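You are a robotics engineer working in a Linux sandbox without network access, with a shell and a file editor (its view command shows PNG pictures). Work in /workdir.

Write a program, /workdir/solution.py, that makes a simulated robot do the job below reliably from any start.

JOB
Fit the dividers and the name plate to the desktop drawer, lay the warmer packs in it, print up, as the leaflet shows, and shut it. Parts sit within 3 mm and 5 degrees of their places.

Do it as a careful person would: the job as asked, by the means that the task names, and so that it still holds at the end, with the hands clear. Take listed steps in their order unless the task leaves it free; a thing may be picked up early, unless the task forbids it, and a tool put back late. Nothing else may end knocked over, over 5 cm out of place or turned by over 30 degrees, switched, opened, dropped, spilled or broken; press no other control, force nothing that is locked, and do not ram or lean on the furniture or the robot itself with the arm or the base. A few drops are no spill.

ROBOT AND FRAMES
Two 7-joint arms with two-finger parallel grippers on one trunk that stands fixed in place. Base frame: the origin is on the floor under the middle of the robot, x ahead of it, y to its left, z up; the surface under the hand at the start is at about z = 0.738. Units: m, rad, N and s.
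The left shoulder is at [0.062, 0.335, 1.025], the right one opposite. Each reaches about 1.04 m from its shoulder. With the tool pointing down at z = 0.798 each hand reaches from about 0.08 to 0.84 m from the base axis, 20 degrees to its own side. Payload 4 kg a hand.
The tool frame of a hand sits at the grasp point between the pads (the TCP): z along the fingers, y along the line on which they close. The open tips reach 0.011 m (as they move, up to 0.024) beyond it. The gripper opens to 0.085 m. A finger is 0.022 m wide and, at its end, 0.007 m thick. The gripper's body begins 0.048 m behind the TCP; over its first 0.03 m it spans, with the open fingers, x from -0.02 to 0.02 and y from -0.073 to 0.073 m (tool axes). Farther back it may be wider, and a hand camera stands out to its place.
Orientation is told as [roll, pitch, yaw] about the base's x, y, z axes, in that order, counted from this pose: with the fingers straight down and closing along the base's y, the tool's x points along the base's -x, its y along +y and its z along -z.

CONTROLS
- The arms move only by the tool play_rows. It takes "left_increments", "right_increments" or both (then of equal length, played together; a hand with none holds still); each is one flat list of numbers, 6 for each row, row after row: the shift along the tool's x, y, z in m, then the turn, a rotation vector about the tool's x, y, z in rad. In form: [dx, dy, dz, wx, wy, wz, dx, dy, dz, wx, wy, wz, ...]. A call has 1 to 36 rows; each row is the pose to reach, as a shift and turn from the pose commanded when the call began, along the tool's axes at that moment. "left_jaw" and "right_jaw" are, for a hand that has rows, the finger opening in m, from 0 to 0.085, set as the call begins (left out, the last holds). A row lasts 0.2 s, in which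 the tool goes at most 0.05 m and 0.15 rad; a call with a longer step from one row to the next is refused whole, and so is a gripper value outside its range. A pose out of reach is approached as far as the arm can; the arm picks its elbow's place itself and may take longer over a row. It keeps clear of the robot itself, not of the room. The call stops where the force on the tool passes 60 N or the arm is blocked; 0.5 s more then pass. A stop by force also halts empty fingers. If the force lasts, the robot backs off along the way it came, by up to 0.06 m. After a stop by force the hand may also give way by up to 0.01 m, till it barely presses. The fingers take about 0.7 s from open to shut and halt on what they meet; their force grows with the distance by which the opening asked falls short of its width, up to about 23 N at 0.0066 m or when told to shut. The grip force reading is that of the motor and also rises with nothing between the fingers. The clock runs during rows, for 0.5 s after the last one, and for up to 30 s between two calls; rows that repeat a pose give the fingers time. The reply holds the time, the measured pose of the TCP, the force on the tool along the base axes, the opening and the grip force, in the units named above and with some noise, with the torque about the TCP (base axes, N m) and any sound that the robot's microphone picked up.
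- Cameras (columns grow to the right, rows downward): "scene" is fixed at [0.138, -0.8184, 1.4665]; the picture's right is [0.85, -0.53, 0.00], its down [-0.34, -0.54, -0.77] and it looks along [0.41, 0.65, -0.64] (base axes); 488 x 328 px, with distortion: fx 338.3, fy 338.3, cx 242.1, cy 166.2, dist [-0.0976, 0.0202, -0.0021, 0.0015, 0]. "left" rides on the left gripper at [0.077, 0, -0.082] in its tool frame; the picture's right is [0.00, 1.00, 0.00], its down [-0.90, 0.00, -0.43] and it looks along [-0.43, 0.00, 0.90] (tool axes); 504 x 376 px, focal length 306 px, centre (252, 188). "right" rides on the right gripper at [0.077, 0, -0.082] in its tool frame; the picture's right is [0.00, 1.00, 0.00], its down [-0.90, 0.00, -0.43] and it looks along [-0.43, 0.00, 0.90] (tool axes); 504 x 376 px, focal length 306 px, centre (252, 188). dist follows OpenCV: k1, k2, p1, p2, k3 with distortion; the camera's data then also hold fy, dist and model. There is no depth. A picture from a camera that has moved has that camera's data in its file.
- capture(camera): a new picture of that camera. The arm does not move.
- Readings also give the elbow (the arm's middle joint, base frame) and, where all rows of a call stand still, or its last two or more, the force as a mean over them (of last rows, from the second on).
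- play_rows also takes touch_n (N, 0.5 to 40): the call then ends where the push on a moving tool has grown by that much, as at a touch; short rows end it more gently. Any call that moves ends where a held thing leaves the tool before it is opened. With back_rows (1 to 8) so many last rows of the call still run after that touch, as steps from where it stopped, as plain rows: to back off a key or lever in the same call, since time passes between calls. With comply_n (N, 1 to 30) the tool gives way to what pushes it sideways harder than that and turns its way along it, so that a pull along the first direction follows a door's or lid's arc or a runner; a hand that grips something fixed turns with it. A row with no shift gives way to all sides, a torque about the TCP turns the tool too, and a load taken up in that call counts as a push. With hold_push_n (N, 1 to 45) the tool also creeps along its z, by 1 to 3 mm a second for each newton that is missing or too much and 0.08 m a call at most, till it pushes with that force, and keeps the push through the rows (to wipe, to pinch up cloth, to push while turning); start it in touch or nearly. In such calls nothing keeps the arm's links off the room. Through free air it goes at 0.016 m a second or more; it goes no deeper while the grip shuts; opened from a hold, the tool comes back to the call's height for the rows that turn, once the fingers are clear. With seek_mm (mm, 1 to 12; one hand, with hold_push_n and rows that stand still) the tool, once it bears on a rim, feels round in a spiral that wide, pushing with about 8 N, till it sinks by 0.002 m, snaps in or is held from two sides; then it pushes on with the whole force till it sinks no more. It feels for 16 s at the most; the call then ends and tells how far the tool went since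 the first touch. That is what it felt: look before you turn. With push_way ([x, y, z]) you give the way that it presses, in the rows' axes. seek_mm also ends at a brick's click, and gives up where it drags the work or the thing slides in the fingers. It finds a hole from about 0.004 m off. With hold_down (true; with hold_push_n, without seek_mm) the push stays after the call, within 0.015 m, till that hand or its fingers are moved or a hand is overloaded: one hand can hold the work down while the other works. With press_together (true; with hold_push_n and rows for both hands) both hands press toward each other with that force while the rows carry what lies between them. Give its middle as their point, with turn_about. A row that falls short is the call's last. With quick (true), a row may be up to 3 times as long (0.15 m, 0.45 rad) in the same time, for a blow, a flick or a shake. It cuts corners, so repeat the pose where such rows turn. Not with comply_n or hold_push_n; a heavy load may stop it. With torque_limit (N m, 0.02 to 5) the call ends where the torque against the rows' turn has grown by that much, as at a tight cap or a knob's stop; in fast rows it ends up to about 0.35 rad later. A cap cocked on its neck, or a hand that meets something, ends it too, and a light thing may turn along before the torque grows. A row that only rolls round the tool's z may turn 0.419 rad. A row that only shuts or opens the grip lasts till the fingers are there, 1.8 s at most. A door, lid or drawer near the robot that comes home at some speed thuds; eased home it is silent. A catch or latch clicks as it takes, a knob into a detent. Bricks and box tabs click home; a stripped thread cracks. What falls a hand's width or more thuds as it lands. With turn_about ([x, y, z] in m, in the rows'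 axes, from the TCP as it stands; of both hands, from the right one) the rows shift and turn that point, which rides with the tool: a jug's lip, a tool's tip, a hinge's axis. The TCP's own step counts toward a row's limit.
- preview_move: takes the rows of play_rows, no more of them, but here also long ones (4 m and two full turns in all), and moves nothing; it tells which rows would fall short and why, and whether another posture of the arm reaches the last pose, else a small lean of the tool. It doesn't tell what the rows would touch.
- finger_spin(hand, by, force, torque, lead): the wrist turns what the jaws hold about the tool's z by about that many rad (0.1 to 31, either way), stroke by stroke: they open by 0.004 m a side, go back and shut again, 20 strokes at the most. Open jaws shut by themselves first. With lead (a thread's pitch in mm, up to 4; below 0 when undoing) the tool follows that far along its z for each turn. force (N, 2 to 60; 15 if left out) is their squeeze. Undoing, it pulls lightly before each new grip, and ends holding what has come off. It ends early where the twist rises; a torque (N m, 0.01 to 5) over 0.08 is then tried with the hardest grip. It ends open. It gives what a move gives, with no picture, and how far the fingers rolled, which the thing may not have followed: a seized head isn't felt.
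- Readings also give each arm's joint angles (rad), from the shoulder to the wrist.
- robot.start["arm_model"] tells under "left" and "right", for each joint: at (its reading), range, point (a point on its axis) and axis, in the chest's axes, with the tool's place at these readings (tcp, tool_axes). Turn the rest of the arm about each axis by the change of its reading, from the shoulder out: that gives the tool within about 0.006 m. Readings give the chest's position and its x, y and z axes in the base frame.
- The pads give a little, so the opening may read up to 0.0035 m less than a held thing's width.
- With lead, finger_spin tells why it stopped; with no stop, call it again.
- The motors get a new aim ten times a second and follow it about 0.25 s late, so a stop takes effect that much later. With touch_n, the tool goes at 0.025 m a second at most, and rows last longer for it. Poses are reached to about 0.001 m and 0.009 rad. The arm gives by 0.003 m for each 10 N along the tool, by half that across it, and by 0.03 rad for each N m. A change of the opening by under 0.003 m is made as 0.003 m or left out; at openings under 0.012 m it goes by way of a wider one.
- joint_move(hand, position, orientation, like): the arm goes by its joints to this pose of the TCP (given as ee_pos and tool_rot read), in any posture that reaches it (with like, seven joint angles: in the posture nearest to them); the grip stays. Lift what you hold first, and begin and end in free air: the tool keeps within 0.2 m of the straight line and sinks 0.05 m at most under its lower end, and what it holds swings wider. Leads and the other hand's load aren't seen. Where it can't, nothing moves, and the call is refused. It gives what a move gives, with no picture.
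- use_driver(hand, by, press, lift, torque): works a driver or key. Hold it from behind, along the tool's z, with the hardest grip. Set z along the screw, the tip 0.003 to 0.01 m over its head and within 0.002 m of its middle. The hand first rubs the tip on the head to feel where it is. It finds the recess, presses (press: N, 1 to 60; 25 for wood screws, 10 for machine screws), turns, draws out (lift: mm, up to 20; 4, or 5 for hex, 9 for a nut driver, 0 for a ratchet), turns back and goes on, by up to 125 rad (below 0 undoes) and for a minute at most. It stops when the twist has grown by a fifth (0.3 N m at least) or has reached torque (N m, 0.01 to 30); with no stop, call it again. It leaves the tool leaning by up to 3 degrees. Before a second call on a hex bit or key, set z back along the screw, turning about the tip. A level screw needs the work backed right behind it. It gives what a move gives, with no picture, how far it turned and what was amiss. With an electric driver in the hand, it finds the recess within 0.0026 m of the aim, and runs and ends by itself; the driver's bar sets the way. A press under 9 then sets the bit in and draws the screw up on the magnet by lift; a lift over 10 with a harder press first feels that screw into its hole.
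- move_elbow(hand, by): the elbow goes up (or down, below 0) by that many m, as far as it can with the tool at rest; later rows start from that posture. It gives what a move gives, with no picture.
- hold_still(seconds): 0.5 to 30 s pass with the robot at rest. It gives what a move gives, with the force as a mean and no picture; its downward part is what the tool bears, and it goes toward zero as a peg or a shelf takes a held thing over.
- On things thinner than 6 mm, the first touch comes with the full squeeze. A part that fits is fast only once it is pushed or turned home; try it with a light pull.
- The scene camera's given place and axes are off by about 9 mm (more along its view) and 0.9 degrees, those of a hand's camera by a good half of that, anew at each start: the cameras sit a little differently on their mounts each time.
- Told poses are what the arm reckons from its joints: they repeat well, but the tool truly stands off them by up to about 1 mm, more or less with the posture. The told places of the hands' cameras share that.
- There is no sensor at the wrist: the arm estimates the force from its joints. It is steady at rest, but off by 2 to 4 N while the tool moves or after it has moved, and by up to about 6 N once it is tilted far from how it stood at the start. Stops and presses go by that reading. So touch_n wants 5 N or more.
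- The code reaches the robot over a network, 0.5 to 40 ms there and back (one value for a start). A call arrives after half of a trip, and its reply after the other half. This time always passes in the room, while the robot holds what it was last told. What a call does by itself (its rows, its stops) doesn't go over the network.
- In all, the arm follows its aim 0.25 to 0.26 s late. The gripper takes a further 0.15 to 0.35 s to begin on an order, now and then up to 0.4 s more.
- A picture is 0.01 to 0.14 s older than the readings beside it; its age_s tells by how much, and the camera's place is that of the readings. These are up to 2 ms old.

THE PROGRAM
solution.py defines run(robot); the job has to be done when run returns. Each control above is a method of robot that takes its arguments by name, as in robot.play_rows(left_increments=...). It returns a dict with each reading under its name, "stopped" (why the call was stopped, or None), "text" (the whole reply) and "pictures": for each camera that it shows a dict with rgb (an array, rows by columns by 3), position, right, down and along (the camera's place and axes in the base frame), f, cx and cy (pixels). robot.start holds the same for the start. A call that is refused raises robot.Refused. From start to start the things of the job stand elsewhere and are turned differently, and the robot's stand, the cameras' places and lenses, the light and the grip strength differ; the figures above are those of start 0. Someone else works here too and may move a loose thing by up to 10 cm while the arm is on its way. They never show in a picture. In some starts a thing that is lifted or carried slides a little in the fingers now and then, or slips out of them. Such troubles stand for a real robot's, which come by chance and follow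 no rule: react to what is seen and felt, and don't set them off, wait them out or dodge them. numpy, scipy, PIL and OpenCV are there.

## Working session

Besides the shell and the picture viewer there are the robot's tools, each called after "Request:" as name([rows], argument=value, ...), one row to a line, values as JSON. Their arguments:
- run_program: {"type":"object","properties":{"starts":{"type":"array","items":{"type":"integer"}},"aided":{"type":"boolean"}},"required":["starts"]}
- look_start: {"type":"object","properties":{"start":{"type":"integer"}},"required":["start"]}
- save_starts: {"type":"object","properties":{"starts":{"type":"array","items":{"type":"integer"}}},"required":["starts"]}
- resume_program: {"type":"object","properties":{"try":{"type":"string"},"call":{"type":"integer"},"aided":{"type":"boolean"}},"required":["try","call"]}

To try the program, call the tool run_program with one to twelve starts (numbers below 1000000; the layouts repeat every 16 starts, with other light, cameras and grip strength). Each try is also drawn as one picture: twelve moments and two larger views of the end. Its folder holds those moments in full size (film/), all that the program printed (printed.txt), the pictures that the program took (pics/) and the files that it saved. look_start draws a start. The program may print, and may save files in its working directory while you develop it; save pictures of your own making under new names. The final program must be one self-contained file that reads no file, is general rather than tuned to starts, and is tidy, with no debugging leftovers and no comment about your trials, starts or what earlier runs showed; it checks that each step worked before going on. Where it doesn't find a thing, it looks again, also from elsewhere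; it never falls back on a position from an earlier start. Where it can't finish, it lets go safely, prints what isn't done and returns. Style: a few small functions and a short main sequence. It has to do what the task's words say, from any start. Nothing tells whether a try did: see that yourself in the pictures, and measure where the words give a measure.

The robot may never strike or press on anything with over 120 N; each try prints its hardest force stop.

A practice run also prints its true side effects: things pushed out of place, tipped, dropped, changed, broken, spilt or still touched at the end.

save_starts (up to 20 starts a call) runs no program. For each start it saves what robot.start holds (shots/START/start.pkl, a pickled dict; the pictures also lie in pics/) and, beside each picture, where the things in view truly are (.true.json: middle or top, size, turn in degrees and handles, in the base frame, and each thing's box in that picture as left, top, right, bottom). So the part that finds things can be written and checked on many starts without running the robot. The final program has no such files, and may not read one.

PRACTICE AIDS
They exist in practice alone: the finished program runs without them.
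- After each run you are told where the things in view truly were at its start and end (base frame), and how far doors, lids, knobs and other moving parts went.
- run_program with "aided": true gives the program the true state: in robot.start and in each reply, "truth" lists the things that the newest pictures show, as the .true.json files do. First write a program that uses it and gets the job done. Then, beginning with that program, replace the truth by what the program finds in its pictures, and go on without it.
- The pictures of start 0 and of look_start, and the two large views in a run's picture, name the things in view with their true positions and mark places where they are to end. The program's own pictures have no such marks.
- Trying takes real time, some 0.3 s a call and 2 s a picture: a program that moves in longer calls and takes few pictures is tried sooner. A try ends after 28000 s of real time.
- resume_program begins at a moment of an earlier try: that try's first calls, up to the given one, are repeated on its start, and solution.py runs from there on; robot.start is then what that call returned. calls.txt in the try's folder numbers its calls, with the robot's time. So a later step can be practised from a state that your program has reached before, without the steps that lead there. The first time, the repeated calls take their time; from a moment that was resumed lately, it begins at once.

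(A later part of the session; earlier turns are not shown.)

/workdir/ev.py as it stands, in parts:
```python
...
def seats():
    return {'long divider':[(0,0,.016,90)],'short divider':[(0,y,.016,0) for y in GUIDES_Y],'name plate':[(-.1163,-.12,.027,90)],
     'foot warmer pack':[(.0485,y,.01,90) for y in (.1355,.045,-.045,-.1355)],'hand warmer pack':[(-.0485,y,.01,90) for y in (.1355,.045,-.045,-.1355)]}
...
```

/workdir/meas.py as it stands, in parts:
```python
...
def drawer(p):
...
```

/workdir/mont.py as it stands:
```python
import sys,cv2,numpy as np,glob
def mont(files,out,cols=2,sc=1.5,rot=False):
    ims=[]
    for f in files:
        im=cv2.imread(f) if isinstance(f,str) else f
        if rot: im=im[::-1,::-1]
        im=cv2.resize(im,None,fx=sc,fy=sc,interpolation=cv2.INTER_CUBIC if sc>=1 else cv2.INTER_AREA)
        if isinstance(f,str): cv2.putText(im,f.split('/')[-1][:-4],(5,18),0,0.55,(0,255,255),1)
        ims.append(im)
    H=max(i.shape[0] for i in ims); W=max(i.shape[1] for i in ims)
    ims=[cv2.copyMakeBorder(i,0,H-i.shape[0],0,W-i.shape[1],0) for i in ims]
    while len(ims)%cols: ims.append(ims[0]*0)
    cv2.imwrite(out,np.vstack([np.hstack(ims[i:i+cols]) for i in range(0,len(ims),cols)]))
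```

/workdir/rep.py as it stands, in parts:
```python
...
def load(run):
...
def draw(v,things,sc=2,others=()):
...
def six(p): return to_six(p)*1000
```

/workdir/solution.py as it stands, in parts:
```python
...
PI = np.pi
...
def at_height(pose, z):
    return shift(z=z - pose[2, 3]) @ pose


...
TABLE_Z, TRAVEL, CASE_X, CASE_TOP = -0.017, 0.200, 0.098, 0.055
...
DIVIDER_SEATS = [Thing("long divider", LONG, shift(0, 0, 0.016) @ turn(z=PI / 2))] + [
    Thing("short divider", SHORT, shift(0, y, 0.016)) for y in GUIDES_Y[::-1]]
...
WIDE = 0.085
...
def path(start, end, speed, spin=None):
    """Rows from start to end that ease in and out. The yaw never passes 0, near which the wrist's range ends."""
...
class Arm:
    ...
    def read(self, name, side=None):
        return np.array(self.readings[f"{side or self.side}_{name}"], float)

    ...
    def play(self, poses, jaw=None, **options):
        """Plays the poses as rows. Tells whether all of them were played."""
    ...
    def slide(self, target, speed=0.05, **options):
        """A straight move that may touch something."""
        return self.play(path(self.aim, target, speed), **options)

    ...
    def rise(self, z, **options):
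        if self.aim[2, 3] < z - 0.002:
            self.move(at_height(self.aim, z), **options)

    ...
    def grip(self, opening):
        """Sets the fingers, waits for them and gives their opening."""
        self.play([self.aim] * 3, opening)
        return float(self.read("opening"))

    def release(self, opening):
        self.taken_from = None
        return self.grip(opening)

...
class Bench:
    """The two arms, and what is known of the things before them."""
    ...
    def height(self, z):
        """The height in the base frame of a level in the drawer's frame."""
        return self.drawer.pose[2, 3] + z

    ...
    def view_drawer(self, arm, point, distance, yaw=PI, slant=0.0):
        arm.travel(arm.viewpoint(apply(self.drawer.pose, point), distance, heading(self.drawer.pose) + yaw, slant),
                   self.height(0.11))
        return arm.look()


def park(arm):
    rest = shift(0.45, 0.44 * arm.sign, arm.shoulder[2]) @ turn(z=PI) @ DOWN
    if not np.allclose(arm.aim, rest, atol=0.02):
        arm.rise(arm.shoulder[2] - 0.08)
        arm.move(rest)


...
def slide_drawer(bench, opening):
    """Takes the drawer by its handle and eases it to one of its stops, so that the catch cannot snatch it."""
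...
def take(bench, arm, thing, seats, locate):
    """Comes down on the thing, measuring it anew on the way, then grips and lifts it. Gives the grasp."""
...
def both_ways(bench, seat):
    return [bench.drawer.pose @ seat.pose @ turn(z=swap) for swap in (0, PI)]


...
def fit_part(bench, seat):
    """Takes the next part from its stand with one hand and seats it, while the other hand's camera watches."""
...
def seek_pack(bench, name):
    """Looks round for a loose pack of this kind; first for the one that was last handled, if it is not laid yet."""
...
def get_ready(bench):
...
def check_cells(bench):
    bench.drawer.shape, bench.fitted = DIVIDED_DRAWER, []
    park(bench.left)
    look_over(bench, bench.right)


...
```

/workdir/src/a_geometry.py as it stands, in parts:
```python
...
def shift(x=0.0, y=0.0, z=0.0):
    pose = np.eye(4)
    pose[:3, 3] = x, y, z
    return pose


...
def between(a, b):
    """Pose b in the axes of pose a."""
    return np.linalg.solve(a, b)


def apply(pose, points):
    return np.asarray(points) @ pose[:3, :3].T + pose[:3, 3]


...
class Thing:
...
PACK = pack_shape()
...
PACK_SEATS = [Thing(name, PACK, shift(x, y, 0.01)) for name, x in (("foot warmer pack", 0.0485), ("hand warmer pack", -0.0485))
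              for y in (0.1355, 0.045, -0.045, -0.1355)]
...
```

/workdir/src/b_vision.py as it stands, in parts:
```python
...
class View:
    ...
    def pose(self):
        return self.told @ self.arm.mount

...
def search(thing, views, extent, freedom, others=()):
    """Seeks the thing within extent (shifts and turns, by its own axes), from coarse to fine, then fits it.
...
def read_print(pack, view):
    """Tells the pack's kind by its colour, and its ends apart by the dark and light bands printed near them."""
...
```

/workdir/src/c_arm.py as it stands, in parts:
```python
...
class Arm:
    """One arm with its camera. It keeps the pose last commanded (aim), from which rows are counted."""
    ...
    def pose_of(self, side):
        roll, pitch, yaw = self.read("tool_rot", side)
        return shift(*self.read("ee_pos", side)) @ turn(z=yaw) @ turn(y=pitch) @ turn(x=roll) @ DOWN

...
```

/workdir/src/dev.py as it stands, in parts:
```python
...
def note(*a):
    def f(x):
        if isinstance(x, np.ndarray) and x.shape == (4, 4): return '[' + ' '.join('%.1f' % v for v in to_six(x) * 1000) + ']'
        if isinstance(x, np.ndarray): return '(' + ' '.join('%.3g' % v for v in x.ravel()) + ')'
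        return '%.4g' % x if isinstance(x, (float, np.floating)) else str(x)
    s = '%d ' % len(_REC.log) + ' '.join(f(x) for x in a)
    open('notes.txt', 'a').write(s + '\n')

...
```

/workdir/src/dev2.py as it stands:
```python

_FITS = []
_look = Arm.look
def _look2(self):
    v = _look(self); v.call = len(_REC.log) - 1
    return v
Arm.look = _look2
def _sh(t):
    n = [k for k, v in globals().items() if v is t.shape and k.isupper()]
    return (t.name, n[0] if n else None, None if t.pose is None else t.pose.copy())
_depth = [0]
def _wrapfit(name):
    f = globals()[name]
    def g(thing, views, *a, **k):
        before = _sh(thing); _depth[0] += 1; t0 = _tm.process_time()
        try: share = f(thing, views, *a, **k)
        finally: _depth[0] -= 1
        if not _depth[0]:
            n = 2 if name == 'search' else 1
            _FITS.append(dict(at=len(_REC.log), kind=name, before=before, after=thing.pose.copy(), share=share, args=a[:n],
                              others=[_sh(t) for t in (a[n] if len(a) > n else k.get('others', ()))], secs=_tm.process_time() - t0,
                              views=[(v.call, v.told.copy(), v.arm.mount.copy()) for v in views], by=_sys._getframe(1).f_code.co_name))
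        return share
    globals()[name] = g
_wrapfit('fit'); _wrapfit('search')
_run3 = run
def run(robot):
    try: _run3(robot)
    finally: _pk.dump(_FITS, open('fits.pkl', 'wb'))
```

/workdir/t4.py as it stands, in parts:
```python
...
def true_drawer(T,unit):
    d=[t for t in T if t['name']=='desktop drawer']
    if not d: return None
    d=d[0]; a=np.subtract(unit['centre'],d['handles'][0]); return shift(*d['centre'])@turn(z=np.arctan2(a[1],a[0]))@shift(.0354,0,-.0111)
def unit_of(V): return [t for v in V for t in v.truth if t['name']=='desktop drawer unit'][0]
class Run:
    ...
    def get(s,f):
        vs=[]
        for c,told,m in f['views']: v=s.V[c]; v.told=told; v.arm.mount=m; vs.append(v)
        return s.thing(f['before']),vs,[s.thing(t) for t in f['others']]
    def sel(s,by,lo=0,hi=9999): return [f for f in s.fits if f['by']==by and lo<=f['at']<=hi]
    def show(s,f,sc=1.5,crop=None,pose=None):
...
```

View /workdir/my/b3.png

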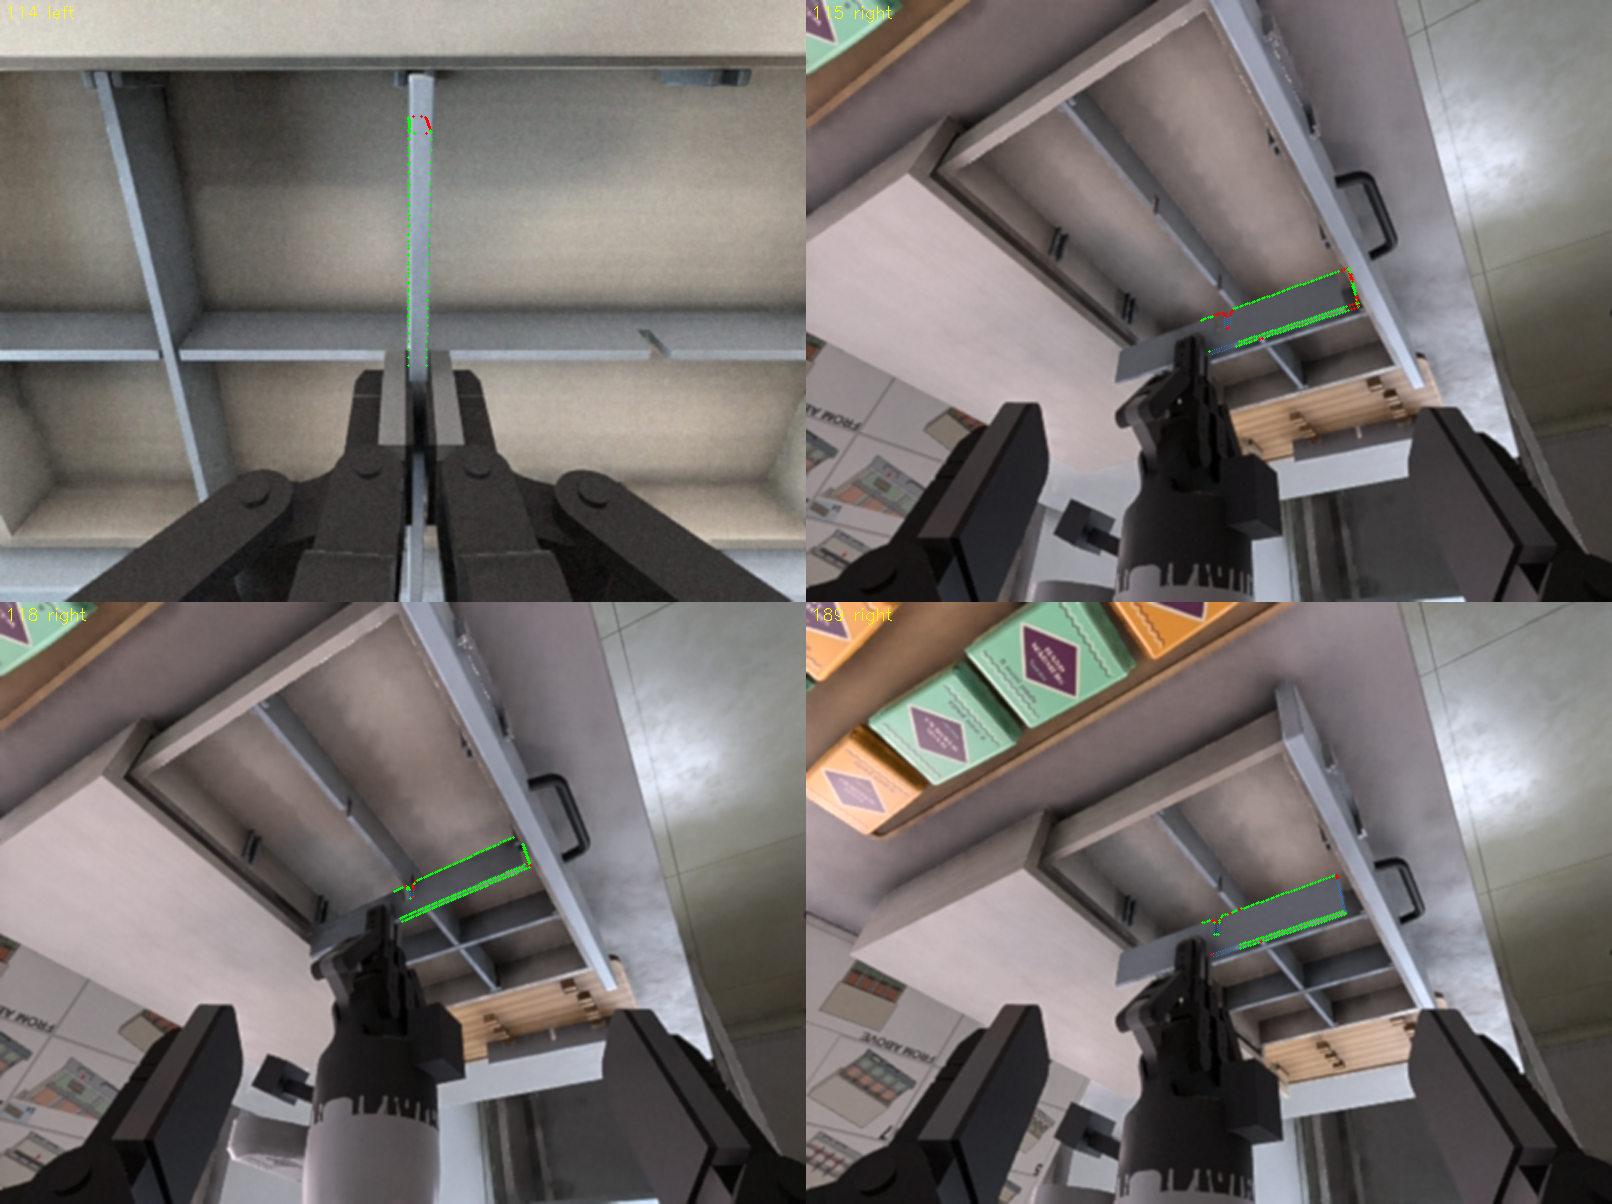

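```bash
cd /workdir && python - <<'E'
import glob,re,numpy as np
for f in sorted(glob.glob('runs/01[489]_*/notes.txt')):
    for l in open(f):
        m=re.search(r'(in hand|SEATED .*?|LAID .*?) (\S+ )?\[(.*?)\]',l)
        if m:
            v=np.array(m[3].split(),float); s=float(m[2]) if m[2] and m[2][0] in '01' else 1
            if abs(v[:3]).max()>2 or abs(v[3:5]).max()>45 or s<0.7: print(f[5:16],l.strip())
E
cat > t25.py <<'E'
from t4 import *
ims=[]
for r,at in (('17',409),('19',408),('26',413),('20',69)):
    R=Run('019_start'+r); ims+=R.show(R.sel('fit_part',at,at)[0],2.2,(400,500))
mont(ims,'my/b4.png',4,1)
E
python t25.py
```

```text
014_start0/ 56 in hand 0.7626 [-2.7 -0.3 -0.2 13.1 -6.1 -1.4]
014_start0/ 83 in hand 0.5097 [-0.8 -0.5 -7.8 -2.9 130.3 2.2]
014_start0/ 118 in hand 0.7256 [-1.7 -0.7 -2.8 10.8 51.8 0.7]
014_start0/ 207 pack in hand [0.3 0.3 -4.9 0.9 -17.1 -0.4]
014_start0/ 282 pack in hand [-0.5 -0.7 -3.2 -0.7 21.7 -0.9]
014_start1/ 56 in hand 0.8995 [-2.2 1.0 0.2 10.4 4.3 -3.5]
014_start1/ 63 in hand 0.8763 [2.1 0.1 -0.6 1.0 16.9 -1.4]
014_start2/ 109 in hand 0.9144 [-0.4 0.2 2.1 -7.0 -3.2 1.2]
014_start4/ 52 SEATED long divider 0.9324 [-1.9 3.9 -4.7 1.4 -14.8 -1.6]
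014_start4/ 156 pack in hand [-0.8 -0.7 -3.7 5.0 10.0 0.8]
014_start4/ 231 pack in hand [-1.1 -1.0 -6.5 6.1 0.1 0.9]
014_start5/ 55 in hand 0.8212 [-3.3 0.0 -2.3 12.3 -3.3 -0.3]
014_start6/ 380 SEATED name plate 0.8204 [0.1 0.7 -0.4 -8.1 -49.5 1.4]
014_start8/ 293 pack in hand [-0.5 0.2 -6.8 -2.1 13.1 -1.3]
018_start12 60 in hand 0.8522 [-5.8 0.0 1.9 8.4 -7.8 -2.4]
018_start12 114 in hand 0.8205 [2.2 -0.1 -0.4 -0.0 3.2 -1.7]
018_start12 192 pack in hand 1 [1.2 -0.4 -1.5 4.0 -51.2 -0.3]
018_start15 61 in hand 0.9165 [7.9 -0.8 0.9 19.5 -2.6 0.7]
018_start15 376 in hand 0.9524 [0.9 -0.2 2.8 14.7 33.0 0.1]
018_start15 384 SEATED name plate 0.6832 [-0.3 2.2 -26.0 4.5 -16.4 -34.6]
019_start16 222 pack in hand 1 [-0.9 0.0 -4.2 -1.2 12.5 -0.7]
019_start16 326 pack in hand 1 [-0.3 -0.4 -3.0 0.8 -5.9 0.0]
019_start17 61 in hand 0.9116 [-9.3 0.6 1.2 5.6 -1.5 -9.3]
019_start17 198 pack in hand 1 [2.5 0.1 -2.4 0.6 -57.9 -0.1]
019_start17 409 SEATED name plate 0 [-3.7 5.8 -25.3 83.1 -0.2 -12.5]
019_start18 60 in hand 0.7183 [7.2 0.1 0.8 12.4 -7.5 0.1]
019_start18 170 pack in hand 1 [-2.4 -1.6 -3.2 8.3 65.4 0.2]
019_start18 181 LAID foot warmer pack [2.6 0.2 0.7 0.0 0.0 6.1]
019_start19 44 in hand 0.9104 [-6.5 -0.6 0.7 11.8 -3.1 2.2]
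019_start19 170 pack in hand 1 [-1.9 -0.3 -2.0 0.3 45.8 -0.0]
019_start19 196 pack in hand 1 [0.7 0.3 -4.7 -1.8 -12.7 0.2]
019_start19 408 SEATED name plate 0 [-2.2 4.1 -19.3 4.2 13.9 -3.1]
019_start20 279 pack in hand 1 [-0.4 0.0 -4.6 -0.3 13.5 -0.1]
019_start20 469 SEATED name plate 0.83 [1.5 -2.2 -0.6 6.4 22.9 3.1]
019_start21 60 in hand 0.9023 [7.9 -0.3 1.0 -1.7 1.8 -1.9]
019_start21 233 pack in hand 1 [-2.0 -0.1 -7.3 -7.0 22.9 -0.8]
019_start23 307 pack in hand 1 [-0.5 0.3 -2.4 -0.9 10.4 -0.6]
019_start24 61 in hand 0.9108 [7.4 0.9 -0.1 8.1 0.3 2.2]
019_start24 116 in hand 0.8309 [-9.3 0.6 -0.2 -10.0 5.8 -0.8]
019_start24 123 in hand 0.5288 [-10.5 -0.0 3.7 0.1 -51.2 0.1]
019_start24 129 in hand 0.428 [-11.8 0.2 -0.5 -10.6 57.9 -2.5]
019_start24 136 in hand 0.4671 [-11.1 0.1 0.6 1.8 54.3 -1.3]
019_start24 144 SEATED short divider 0.5547 [-0.2 -0.9 25.8 -3.8 -186.8 -13.5]
019_start24 163 in hand 0.9094 [1.5 0.3 7.6 3.2 -218.2 1.9]
019_start24 232 pack in hand 0.9853 [-2.5 -0.9 -0.5 2.3 268.5 -0.0]
019_start25 316 pack in hand 0.6607 [5.7 -1.4 -7.9 13.8 -135.7 0.5]
019_start25 340 pack in hand 0.6545 [6.9 -1.5 -8.4 13.4 -155.0 0.9]
019_start25 364 pack in hand 0.5179 [1.2 -1.5 -1.0 11.6 -139.6 0.0]
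019_start25 387 pack in hand 0.5094 [1.7 -1.6 -0.8 11.7 -154.5 0.2]
019_start26 196 pack in hand 1 [0.8 -0.9 -2.7 0.9 -10.9 -0.2]
019_start26 248 pack in hand 1 [-0.8 0.3 -7.2 -2.4 3.0 -0.6]
019_start26 413 SEATED name plate 0.9034 [-0.9 2.1 -0.6 2.0 -36.8 -10.7]
```

View /workdir/my/b4.png

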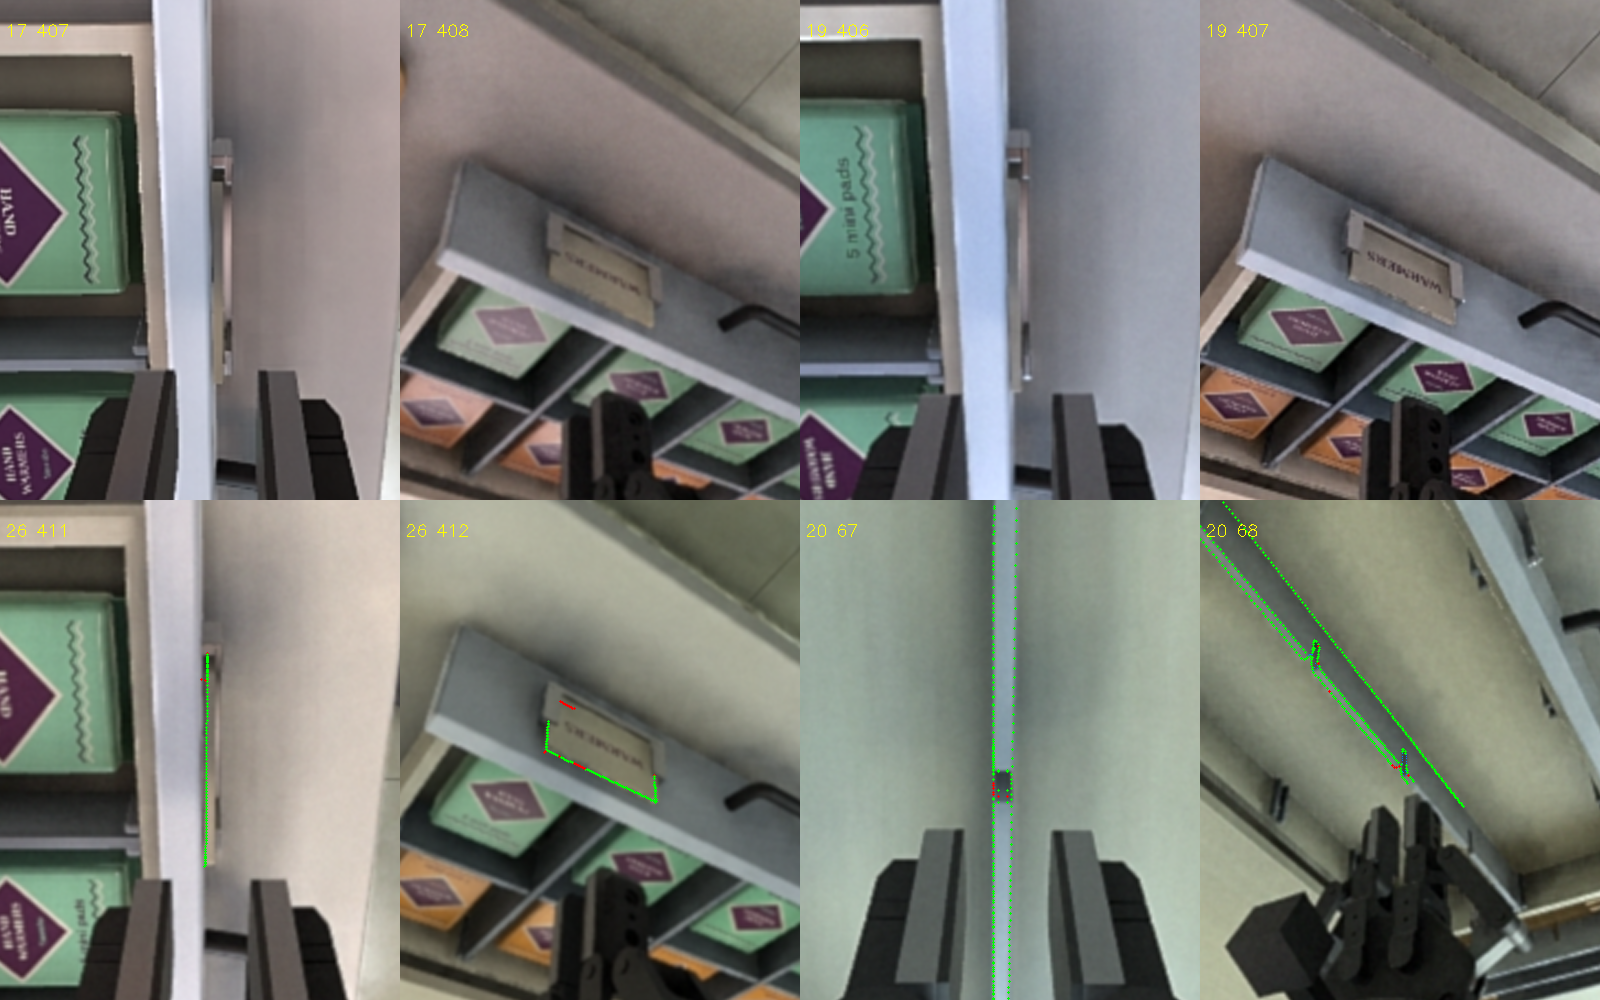

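```bash
cd /workdir && cat > t26.py <<'E'
from t4 import *
import os
from ev import seats
A=collections.defaultdict(list)
for r in sorted(os.listdir('runs')):
    if r[:3]!='019': continue
    log=pickle.load(open(f'runs/{r}/log.pkl','rb')); fits=pickle.load(open(f'runs/{r}/fits.pkl','rb'))
    unit=[t for e in log for t in e[2].get('truth',[]) if t['name']=='desktop drawer unit'][0]; first={}; last={}
    for n,kw,rp,st in log:
        if n!='capture': continue
        D=true_drawer(rp['truth'],unit)
        if D is None: continue
        for t in rp['truth']:
            for s in seats().get(t['name'],[]):
                e=(apply(np.linalg.inv(D),t['centre'])-s[:3])*1000
                if np.linalg.norm(e)<8: first.setdefault((t['name'],s),e); last[t['name'],s]=e
    P=[k for k in first if 'pack' in k[0]]
    for k in first: A[k[0]].append(last[k])
    print(r,'x',np.array([first[k][0] for k in P]).round(1),'dx',np.array([last[k][0]-first[k][0] for k in P]).round(1),'y',np.array([last[k][1] for k in P]).round(1),'div',np.mean([last[k][:2] for k in first if 'divider' in k[0]],0).round(1))
for k,v in A.items(): print(k,np.mean(v,0),np.std(v,0))
print([t for t in rp['truth']][:2], unit)
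E
python t26.py
```

```text
019_start16 x [ 0.9  0.8  1.8  1.   0.8  1.   0.7 -0.1] dx [ 0.8 -0.   0.  -0.2  0.8 -0.2  0.   1. ] y [ 0.4 -0.1  0.3  0.7  0.9  0.4  0.6  0.3] div [0.1 0.9]
019_start17 x [ 1.   2.5  1.6  0.1  2.   2.5  0.5 -0.1] dx [ 1.   0.   0.   1.   0.  -0.   1.   0.8] y [ 0.6 -0.8  0.1 -0.5  0.3 -1.1  0.8  1.2] div [0.9 0.4]
019_start18 x [0.5] dx [1.4] y [-4.1] div [ 0.2 -0.6]
019_start19 x [1.3 1.  2.7 1.3 0.1 1.8 2.5 2.2] dx [0. 0. 0. 0. 0. 0. 0. 0.] y [0.7 1.1 1.8 1.2 0.5 0.7 0.5 0.9] div [0.9 0.6]
019_start20 x [ 0.7  0.3  0.8  0.3  0.7 -0.  -0.2  1.5] dx [-1.7 -0.4 -0.8 -0.5 -0.7 -0.1 -0.1 -0.5] y [ 1.4  0.9  1.2  1.   0.8  0.6 -0.1  1.4] div [-0.5  0.5]
019_start21 x [-0.1  0.8  0.8  1.7  0.7  1.6  1.6  1.6] dx [ 0.1  0.  -0.  -0.2  0.1 -1.  -0.  -0.2] y [ 0.9  0.2  1.1  0.4  1.4 -0.2  0.6 -0.1] div [-0.1 -0. ]
019_start22 x [0.9 0.7 0.5 1.3 1.9 1.7 2.5 1.3] dx [ 0.2  0.1 -1.1 -0.2  0.2  0.1 -0.1 -0.2] y [ 0.1 -0.4  0.6  1.1  0.4 -0.1  0.9  1.4] div [-0.4 -0.2]
019_start23 x [-0.8  0.1  0.1  0.  -0.4 -0.4 -0.5  0.5] dx [0. 0. 0. 1. 0. 0. 0. 0.] y [0.9 0.8 0.4 0.3 0.5 0.6 0.1 0.1] div [-0.2  0.2]
019_start24 x [ 0.3  1.   2.   1.8 -0.8  1.   0.9  2.7] dx [-0.3 -0.2 -0.2 -0.1 -0.3 -0.2 -0.2  0.1] y [ 0.4 -0.1 -0.1 -0.4  0.1 -0.6 -0.4 -0.2] div [-0.4 -0. ]
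019_start25 x [-0.5  0.2  0.   0.7 -0.8  0.   0.5  1.4] dx [0. 0. 0. 0. 0. 0. 0. 0.] y [2.1 2.3 0.9 1.1 1.2 0.4 1.2 0.4] div [0.3 0.5]
019_start26 x [-0.5  0.1 -0.6 -0.2  0.8  0.2  0.6  0. ] dx [0. 0. 0. 0. 0. 0. 0. 0.] y [ 1.2 -0.   0.2  1.   0.   0.7  1.1  0.8] div [0.  0.7]
019_start27 x [ 0.9  2.5  1.2 -0.1  1.8  0.5  2.2] dx [0. 0. 0. 0. 0. 0. 0.] y [-0.2  0.6  0.6  1.   0.3  0.7  1. ] div [0.7 0.1]
long divider [0.02 0.29 0.77] [0.51 0.51 0.47]
short divider [0.18 0.23 0.77] [0.59 0.51 0.47]
foot warmer pack [0.73 0.51 0.81] [0.93 0.94 0.45]
hand warmer pack [0.91 0.5  0.82] [0.96 0.55 0.45]
name plate [ 0.26 -0.05  0.85] [0.68 0.45 0.43]
[{'name': 'long divider', 'centre': [0.521, 0.06, 0.769], 'size': [0.359, 0.004, 0.032], 'yaw': -98.0, 'tilt': 0, 'foot_top_z': [0.753, 0.785]}, {'name': 'short divider', 'centre': [0.533, 0.149, 0.769], 'size': [0.189, 0.004, 0.032], 'yaw': -8.0, 'tilt': 1, 'foot_top_z': [0.753, 0.785]}] {'name': 'desktop drawer unit', 'centre': [0.724, 0.031, 0.772], 'size': [0.4, 0.215, 0.072], 'yaw': -98.0, 'tilt': 0, 'foot_top_z': [0.736, 0.808]}
```

```bash
cd /workdir && cat > t27.py <<'E'
from t4 import *
import os
rows=[]
for r in sorted(os.listdir('runs')):
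    if r[:3]!='019': continue
    log=pickle.load(open(f'runs/{r}/log.pkl','rb')); fits=pickle.load(open(f'runs/{r}/fits.pkl','rb'))
    unit=[t for e in log for t in e[2].get('truth',[]) if t['name']=='desktop drawer unit'][0]
    def tool(i):
        while 'right_ee_pos' not in log[i][2]: i-=1
        a=Arm.__new__(Arm); a.readings=log[i][2]; return a.pose_of('right')
    def tp(i,p): return min((t['centre'] for t in log[i][2]['truth'] if t['name'].endswith('pack')),key=lambda c:np.linalg.norm(c-p[:3,3]))
    for k,f in enumerate(fits):
        if f['by']=='measure_drawer' and f['kind']=='fit': D=f['after']; Dt=true_drawer(log[f['at']-1][2]['truth'],unit)
        if f['by']=='lay_pack' and f['share']>0.7 and fits[k+1]['by']=='locate_pack' and Dt is not None:
            i=f['at']; g=fits[k+1]; R=D[:3,:3].T
            down=tool(i+1)@between(tool(i-1),f['after']); c=between(D,down)[:3,3]; s=min((s.pose[:3,3] for s in PACK_SEATS),key=lambda s:np.linalg.norm(s-c))
            tl=np.array(tp(g['at']-1,g['after'])); th=np.array(tp(i-1,f['after']))
            rows.append(np.r_[(c-s)[:2], (R@(f['after'][:3,3]-th))[:2], (R@(apply(D,s)-apply(Dt,s)))[:2], (R@(tl-th-(down[:3,3]-f['after'][:3,3])))[:2], (apply(np.linalg.inv(Dt),tl)-s)[:2]]*1000)
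rows=np.array(rows); print('arrival, inhand err, drawer err, true move - told move, total'); print(rows.mean(0),rows.std(0),sep='\n'); print(len(rows), abs(rows).max(0))
E
python t27.py
```

```text
arrival, inhand err, drawer err, true move - told move, total
[ 0.23  0.09  0.1  -0.06  0.77  0.6  -0.06 -0.09  0.83  0.65]
[0.34 0.31 0.68 0.66 0.89 0.71 0.58 0.45 0.88 0.63]
88 [1.32 1.06 2.1  2.16 2.28 1.68 2.45 1.29 2.71 2.3 ]
```

```bash
cd /workdir && cat > t28.py <<'E'
from t4 import *
import os
from multiprocessing import Pool
def one(r):
    R=Run(r); unit=unit_of(list(R.V.values())); rows=[]
    cal=[f for f in R.fits if f['by']=='calibrate'][0]; Dt=true_drawer(R.V[cal['views'][1][0]].truth,unit); ec=six(between(Dt,cal['after']))
    fs=[f for f in R.sel('measure_drawer') if f['kind']=='fit' and 'lay_pack' in R.V[f['views'][0][0]].stack]
    for f in fs[-2:]:
        d,(v,),o=R.get(f); D=f['after']; Dt=true_drawer(v.truth,unit)
        for t in v.truth:
            c=apply(np.linalg.inv(Dt),t['centre'])
            if t['name'].endswith('pack') and abs(c[1])<0.16:
                p=Thing('p',PACK,D@shift(c[0],c[1],0.01)); s=search(p,[v],(0.006,0.006,0,0,0,0.05),(0.01,0.01,0,0,0,0.05))
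                if s>0.7:
                    read_print(p,v); rows.append(np.r_[between(D,p.pose)[:2,3]-c[:2],between(Dt,D)[:3,3]]*1000)
    rows=np.array(rows); return r,ec,len(rows),np.median(rows,0),rows.std(0)[:2]
for x in Pool(2).map(one,[r for r in sorted(os.listdir('runs')) if r[:3]=='019']): print(*x)
E
export OMP_NUM_THREADS=1 OPENBLAS_NUM_THREADS=1; python t28.py
```

```text
multiprocessing.pool.RemoteTraceback: 
"""
Traceback (most recent call last):
  File "/workdir/t28.py", line 6, in one
    cal=[f for f in R.fits if f['by']=='calibrate'][0]; Dt=true_drawer(R.V[cal['views'][1][0]].truth,unit); ec=six(between(Dt,cal['after']))
                                                                           ~~~~~~~~~~~~^^^
IndexError: list index out of range
"""

The above exception was the direct cause of the following exception:

Traceback (most recent call last):
  File "/workdir/t28.py", line 17, in <module>
    for x in Pool(2).map(one,[r for r in sorted(os.listdir('runs')) if r[:3]=='019']): print(*x)
             ~~~~~~~~~~~^^^^^^^^^^^^^^^^^^^^^^^^^^^^^^^^^^^^^^^^^^^^^^^^^^^^^^^^^^^^^
IndexError: list index out of range
```

```bash
cd /workdir && sed -i "s/if f\['by'\]=='calibrate'\]/if f['by']=='calibrate' and f['kind']=='fit']/" t28.py; export OMP_NUM_THREADS=1 OPENBLAS_NUM_THREADS=1; python t28.py
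```

```text
019_start16 [ 0.92 -0.6   0.63  0.    0.   -5.62] 15 [-0.59 -0.23  1.08 -1.07 -0.16] [0.41 0.47]
019_start17 [ 0.52  0.14  0.71  0.    0.   -4.69] 15 [-0.62 -0.04  0.86 -0.38  1.04] [0.35 0.22]
019_start18 [-0.56 -0.87  0.48  0.    0.    7.32] 1 [ 0.39  0.26 -1.02 -1.65  0.65] [0. 0.]
019_start19 [0.81 0.7  0.13 0.   0.   2.24] 15 [-0.92 -0.8   1.16  0.98 -0.03] [0.46 0.48]
019_start20 [ 0.34  0.84 -0.1   0.    0.    0.18] 15 [-0.07 -0.86  0.02  0.97 -0.33] [0.19 0.27]
019_start21 [1.06 0.62 0.38 0.   0.   1.81] 15 [-0.6  -0.67  1.53  0.82  0.17] [0.34 0.5 ]
019_start22 [ 1.46  0.14 -0.36  0.    0.   -0.61] 15 [-0.48 -0.11  2.19 -0.06  0.05] [0.4  0.51]
019_start23 [0.12 1.23 0.04 0.   0.   0.55] 15 [ 0.09 -0.37 -0.43  0.67 -0.07] [0.4  0.44]
019_start24 [ 1.   -0.18  0.69  0.    0.    3.82] 15 [-0.79 -0.87  1.42 -0.14  0.86] [0.42 0.27]
019_start25 [0.23 0.67 0.35 0.   0.   4.39] 13 [-0.16 -0.65 -0.19  1.3   0.34] [0.25 0.38]
019_start26 [ 0.12  1.18  0.05  0.    0.   -3.08] 15 [ 0.09 -0.92 -0.14  0.85 -0.27] [0.4  0.48]
019_start27 [ 0.65  1.48 -0.81  0.    0.   -1.14] 13 [-0.54 -0.25  1.58  1.24 -0.32] [0.36 0.29]
```

```bash
cd /workdir && cat > t29.py <<'E'
from t4 import *
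ims=[]
R=Run('019_start25')
for f in R.sel('locate_pack',300,316)[-1:]+R.sel('lay_pack',316,316): ims+=R.show(f,1)
R=Run('019_start27')
ims+=[draw(v,[],1) for c,v in R.V.items() if 358<=c<=366][:4]
print([t for t in R.V[360].truth if t['name'].endswith('pack') and t['centre'][0]>0.7])
R=Run('019_start23')
ims+=[draw(v,[],1) for c,v in R.V.items() if c>=407][:3]
print([t for t in list(R.V.values())[-1].truth if t['name'].endswith('plate')])
mont(ims,'my/b5.png',3,1)
E
python t29.py; grep -A8 "^30[0-9] " runs/019_start25/notes.txt | head -12
```

```text
[{'name': 'hand warmer pack', 'centre': [0.752, -0.357, 0.748], 'size': [0.056, 0.086, 0.02], 'yaw': -140.0, 'tilt': 4, 'foot_top_z': [0.735, 0.761]}]
[{'name': 'name plate', 'centre': [0.534, 0.101, 0.781], 'size': [0.06, 0.003, 0.036], 'yaw': 136.0, 'tilt': 99, 'foot_top_z': [0.77, 0.791]}]
301 packs hand warmer pack 1 1
305 pack share 1
305 located hand warmer pack [-1.5 -0.7 0.4 -4.0 0.5 0.6] (-0.16 -0.09 -0) 0.07
307 pack share 1
307 located hand warmer pack [0.1 -0.1 0.1 0.0 0.0 2.3] (-0.02 -0.12 -0) 0.07
310 grip 0.0568 (31.4) (-1.5 -1.2 0.8)
316 pack in hand 0.6607 [5.7 -1.4 -7.9 13.8 -135.7 0.5]
316 RETRY lay_pack the hand warmer pack is not to be seen in the fingers
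327 packs hand warmer pack 1 1
330 pack share 1
330 located hand warmer pack [-0.4 -0.3 4.5 -0.1 0.0 4.1] (-0.11 -0.09 -0) 0.07
332 pack share 1
```

View /workdir/my/b5.png

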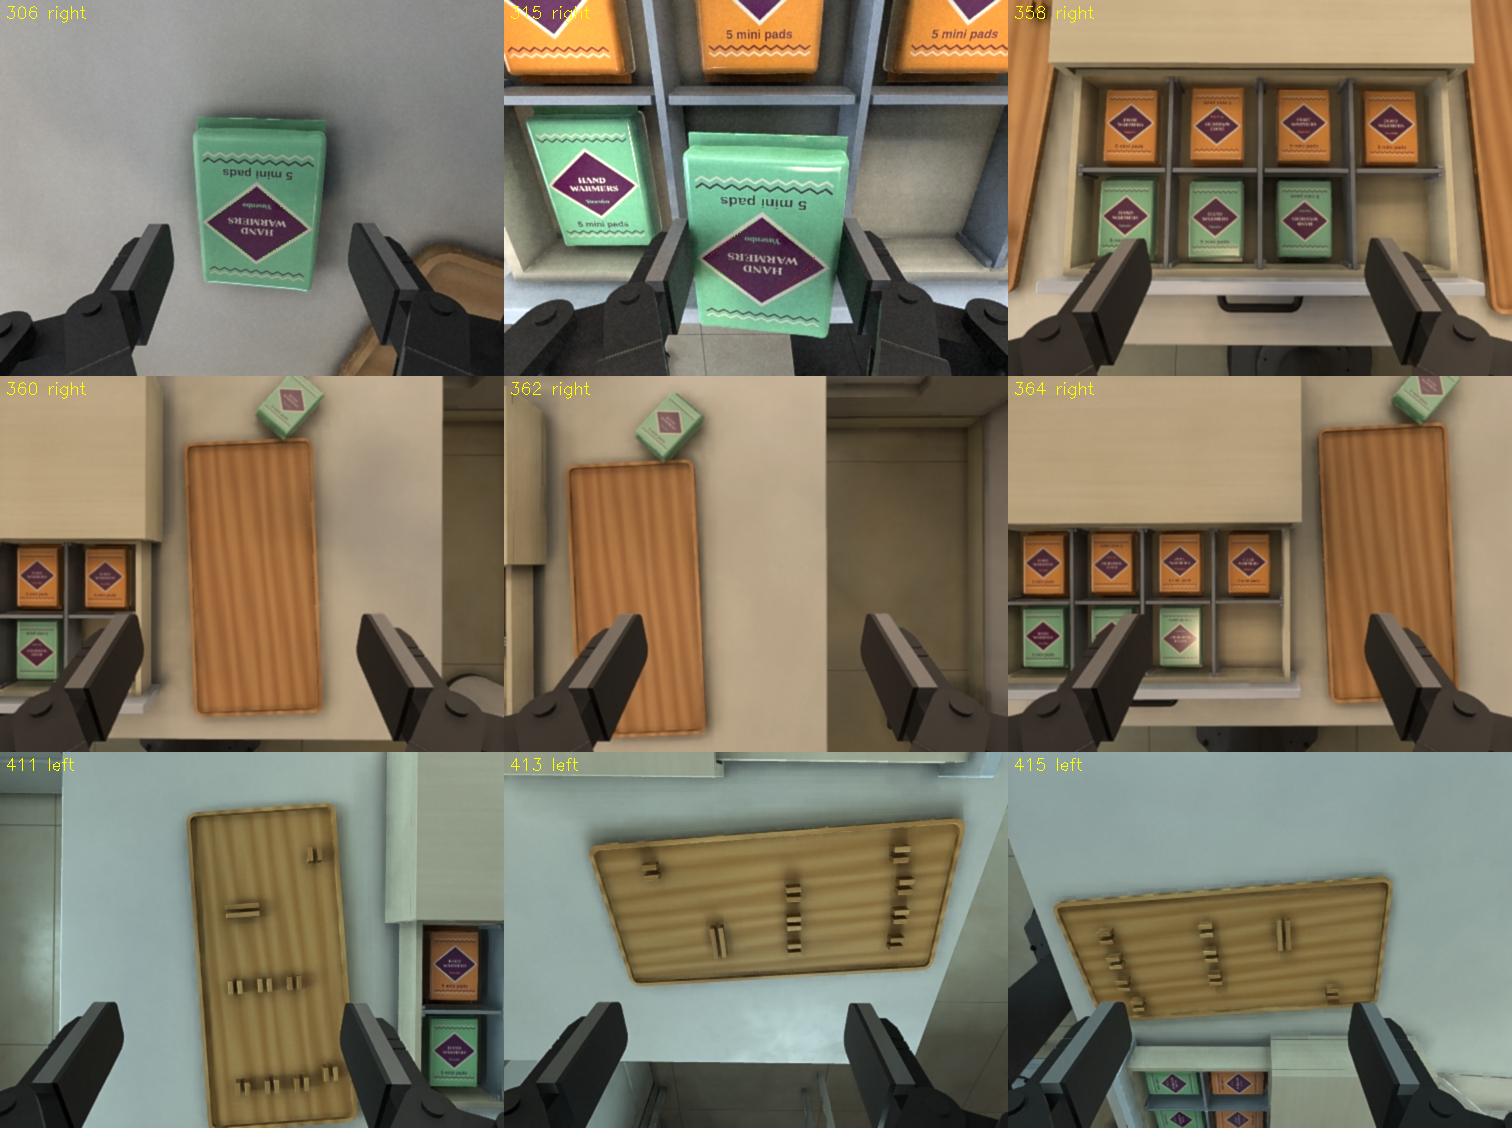

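```bash
cd /workdir && ls -t my | tail -40; ls runs/002_start1/pics runs/003_start7/pics runs/005_start4/pics | head -60
```

```text
b5.png
b4.png
b3.png
b2.png
b1.png
a.png
cal.pkl
b.png
d.png
c.png
all_right1.png
all_right0.png
all_left1.png
all_left0.png
all_scene1.png
all_scene0.png
runs/002_start1/pics:
000_left.json
000_left.png
000_right.json
000_right.png
000_scene.json
000_scene.png

runs/003_start7/pics:
000_left.json
000_left.png
000_right.json
000_right.png
000_scene.json
000_scene.png
005_left.json
005_left.png
007_left.json
007_left.png
009_left.json
009_left.png
012_left.json
012_left.png
014_left.json
014_left.png
016_left.json
016_left.png
019_left.json
019_left.png
022_left.json
022_left.png
024_left.json
024_left.png
027_left.json
027_left.png
029_left.json
029_left.png
031_left.json
031_left.png
033_left.json
033_left.png
036_left.json
036_left.png
041_left.json
041_left.png
045_left.json
045_left.png
047_left.json
047_left.png

runs/005_start4/pics:
000_left.json
000_left.png
000_right.json
000_right.png
000_scene.json
000_scene.png
003_left.json
003_left.png
006_left.json
```

```bash
cd /workdir && python -c "
from mont import *
fs=sorted(glob.glob('runs/003_start7/pics/*.png'))[3:]+sorted(glob.glob('runs/005_start4/pics/*.png'))[3:13]
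mont(fs,'my/b6.png',7,0.45)"
```

```text
(no output)
```

View /workdir/my/b6.png

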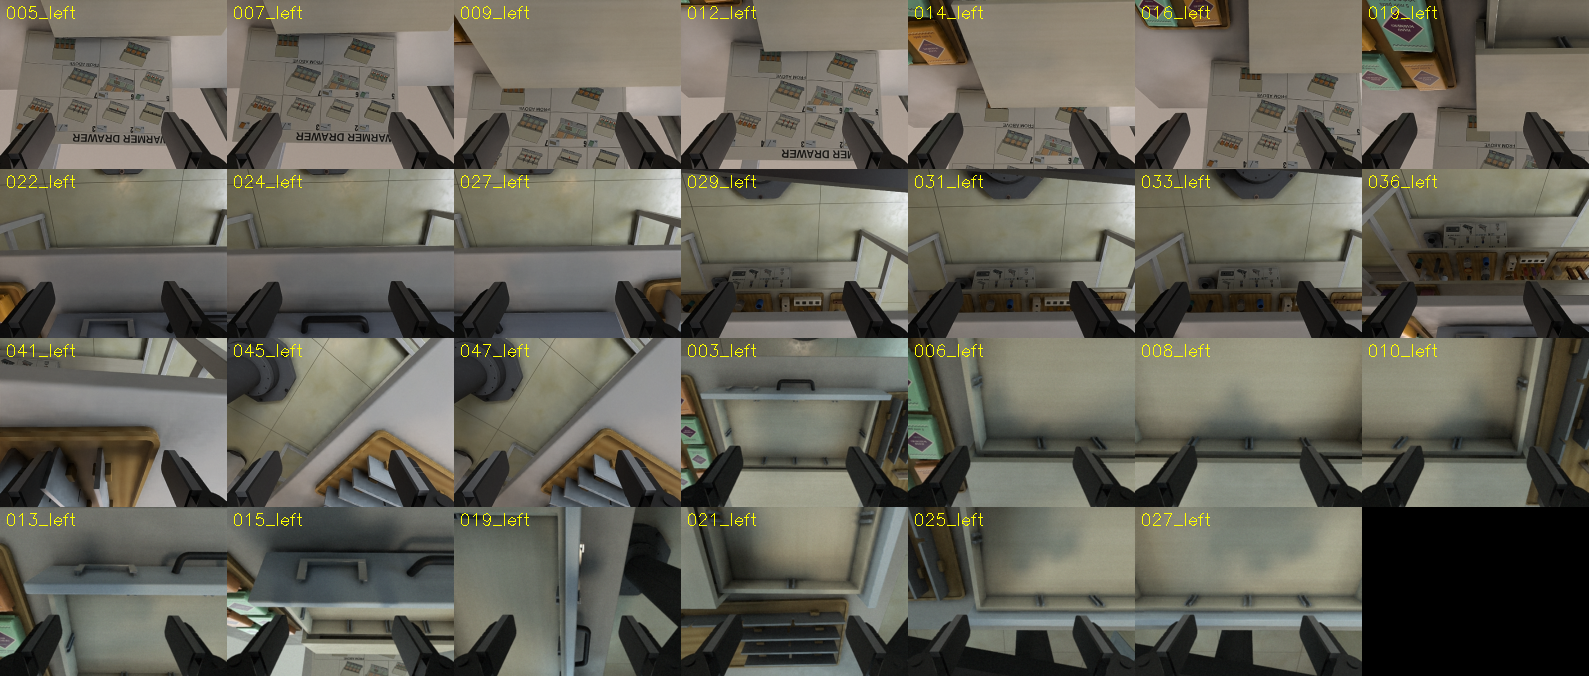

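```bash
cd /workdir && ls runs/006_start7/pics runs/007_start7/pics | grep png | tr '\n' ' '; python -c "
from mont import *
fs=['runs/003_start7/pics/007_left.png','runs/003_start7/pics/012_left.png']
mont(fs,'my/b7.png',2,1.8,True)"
```

```text
000_left.png 000_right.png 000_scene.png 007_left.png 009_left.png 011_left.png 014_left.png 048_left.png 050_left.png 055_left.png 058_left.png 061_left.png 000_left.png 000_right.png 000_scene.png 
```

View /workdir/my/b7.png

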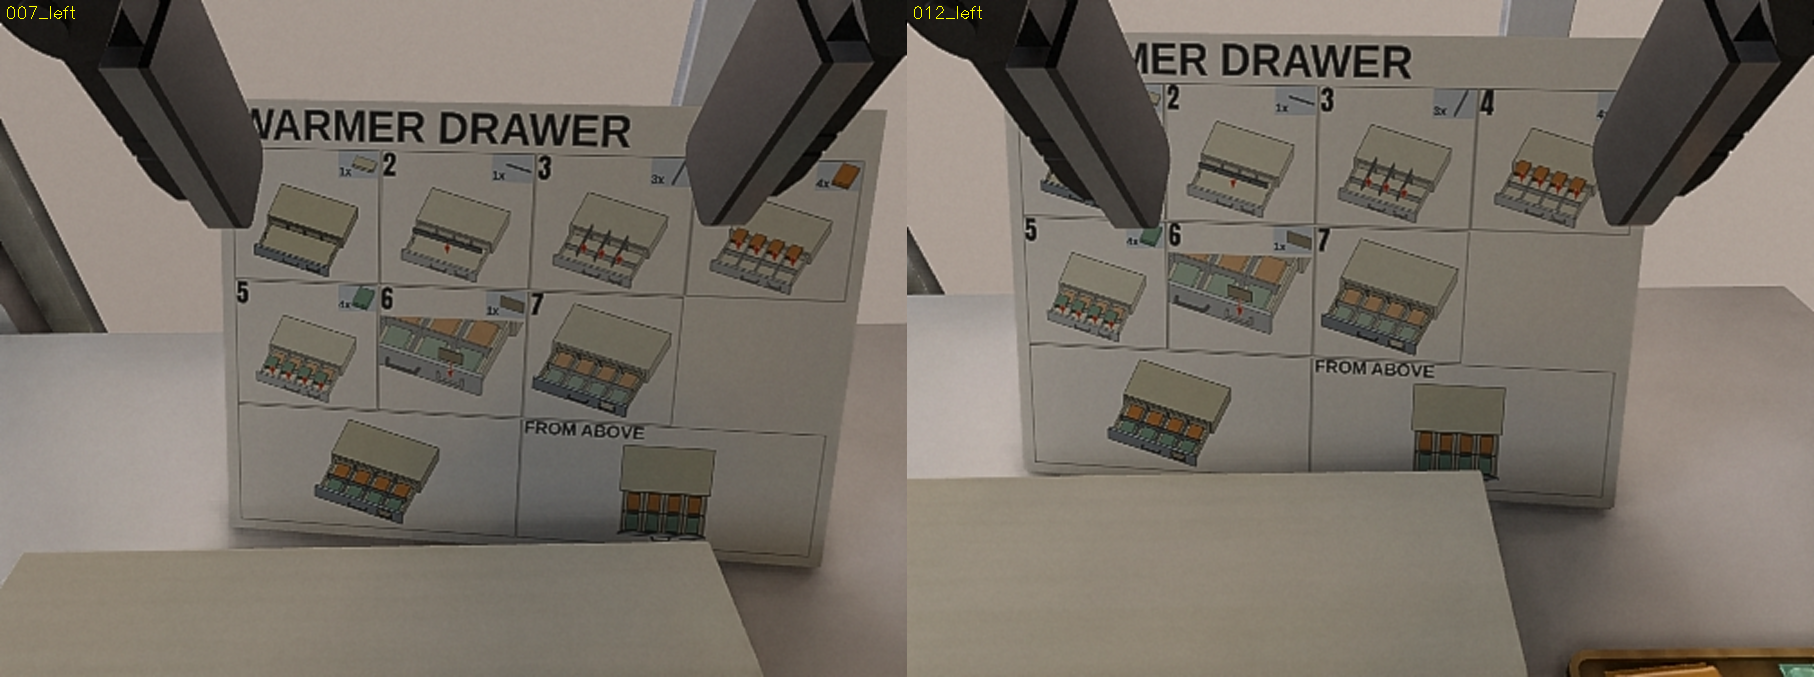

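```bash
cd /workdir && cat > ex8.py <<'E'
def run(robot):
    bench = Bench(robot); get_ready(bench); slide_drawer(bench, TRAVEL)
    rng = np.random.default_rng(int(abs(bench.drawer.pose[0,3])*1e6))
    def drop(arm, target, clear, speed, rise):
        if rise:
            arm.slide(at_height(arm.aim, arm.aim[2,3]+rng.uniform(0.3,1)*(clear-arm.aim[2,3]))); arm.release(arm.read("opening")+0.006)
        else:
            arm.rise(clear); rows = path(arm.aim, at_height(target, clear), speed); k = int(rng.uniform(0.25,0.95)*len(rows))
            arm.play(rows[:k-2]); 
            with contextlib.suppress(Trouble): arm.play(rows[k-2:k+2], arm.read("opening")+0.008)
        arm.taken_from = None
        p = between(bench.drawer.pose, arm.pose)[:3, 3] * [1, 1, 0]
        arm.rise(bench.height(0.14)); arm.grip(WIDE)
        for yaw, slant in ((PI, 0.1), (PI / 2, 0.45), (1.5 * PI, 0.45)):
            with contextlib.suppress(Trouble): bench.view_drawer(arm, p, 0.36, yaw, slant)
        note("DROPPED", p)
    k = rng.integers(0, 6)
    for i, seat in enumerate(DIVIDER_SEATS):
        if i < k: fit_part(bench, seat); continue
        park(bench.right)
        arm, part = bench.left, bench.waiting.pop(0)
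        grasp = take(bench, arm, part, both_ways(bench, seat), locate_in_stand)
        drop(arm, grasp.seat @ grasp.hold, (grasp.seat @ grasp.hold)[2, 3] + 0.08, 0.12, rng.random() < 0.4)
    if k >= 4:
        check_cells(bench)
        for seat in PACK_SEATS:
            bench.loose = None
            arm, pack = bench.right, seek_pack(bench, seat.name)
            grasp = take(bench, arm, pack, both_ways(bench, seat), locate_pack)
            drop(arm, grasp.seat @ grasp.hold, (grasp.seat @ grasp.hold)[2, 3] + 0.07, 0.15, False)
E
cat src/[a-z]_*.py ex8.py src/dev.py src/dev2.py > solution.py; python -c "import solution"
```

```text
(no output)
```

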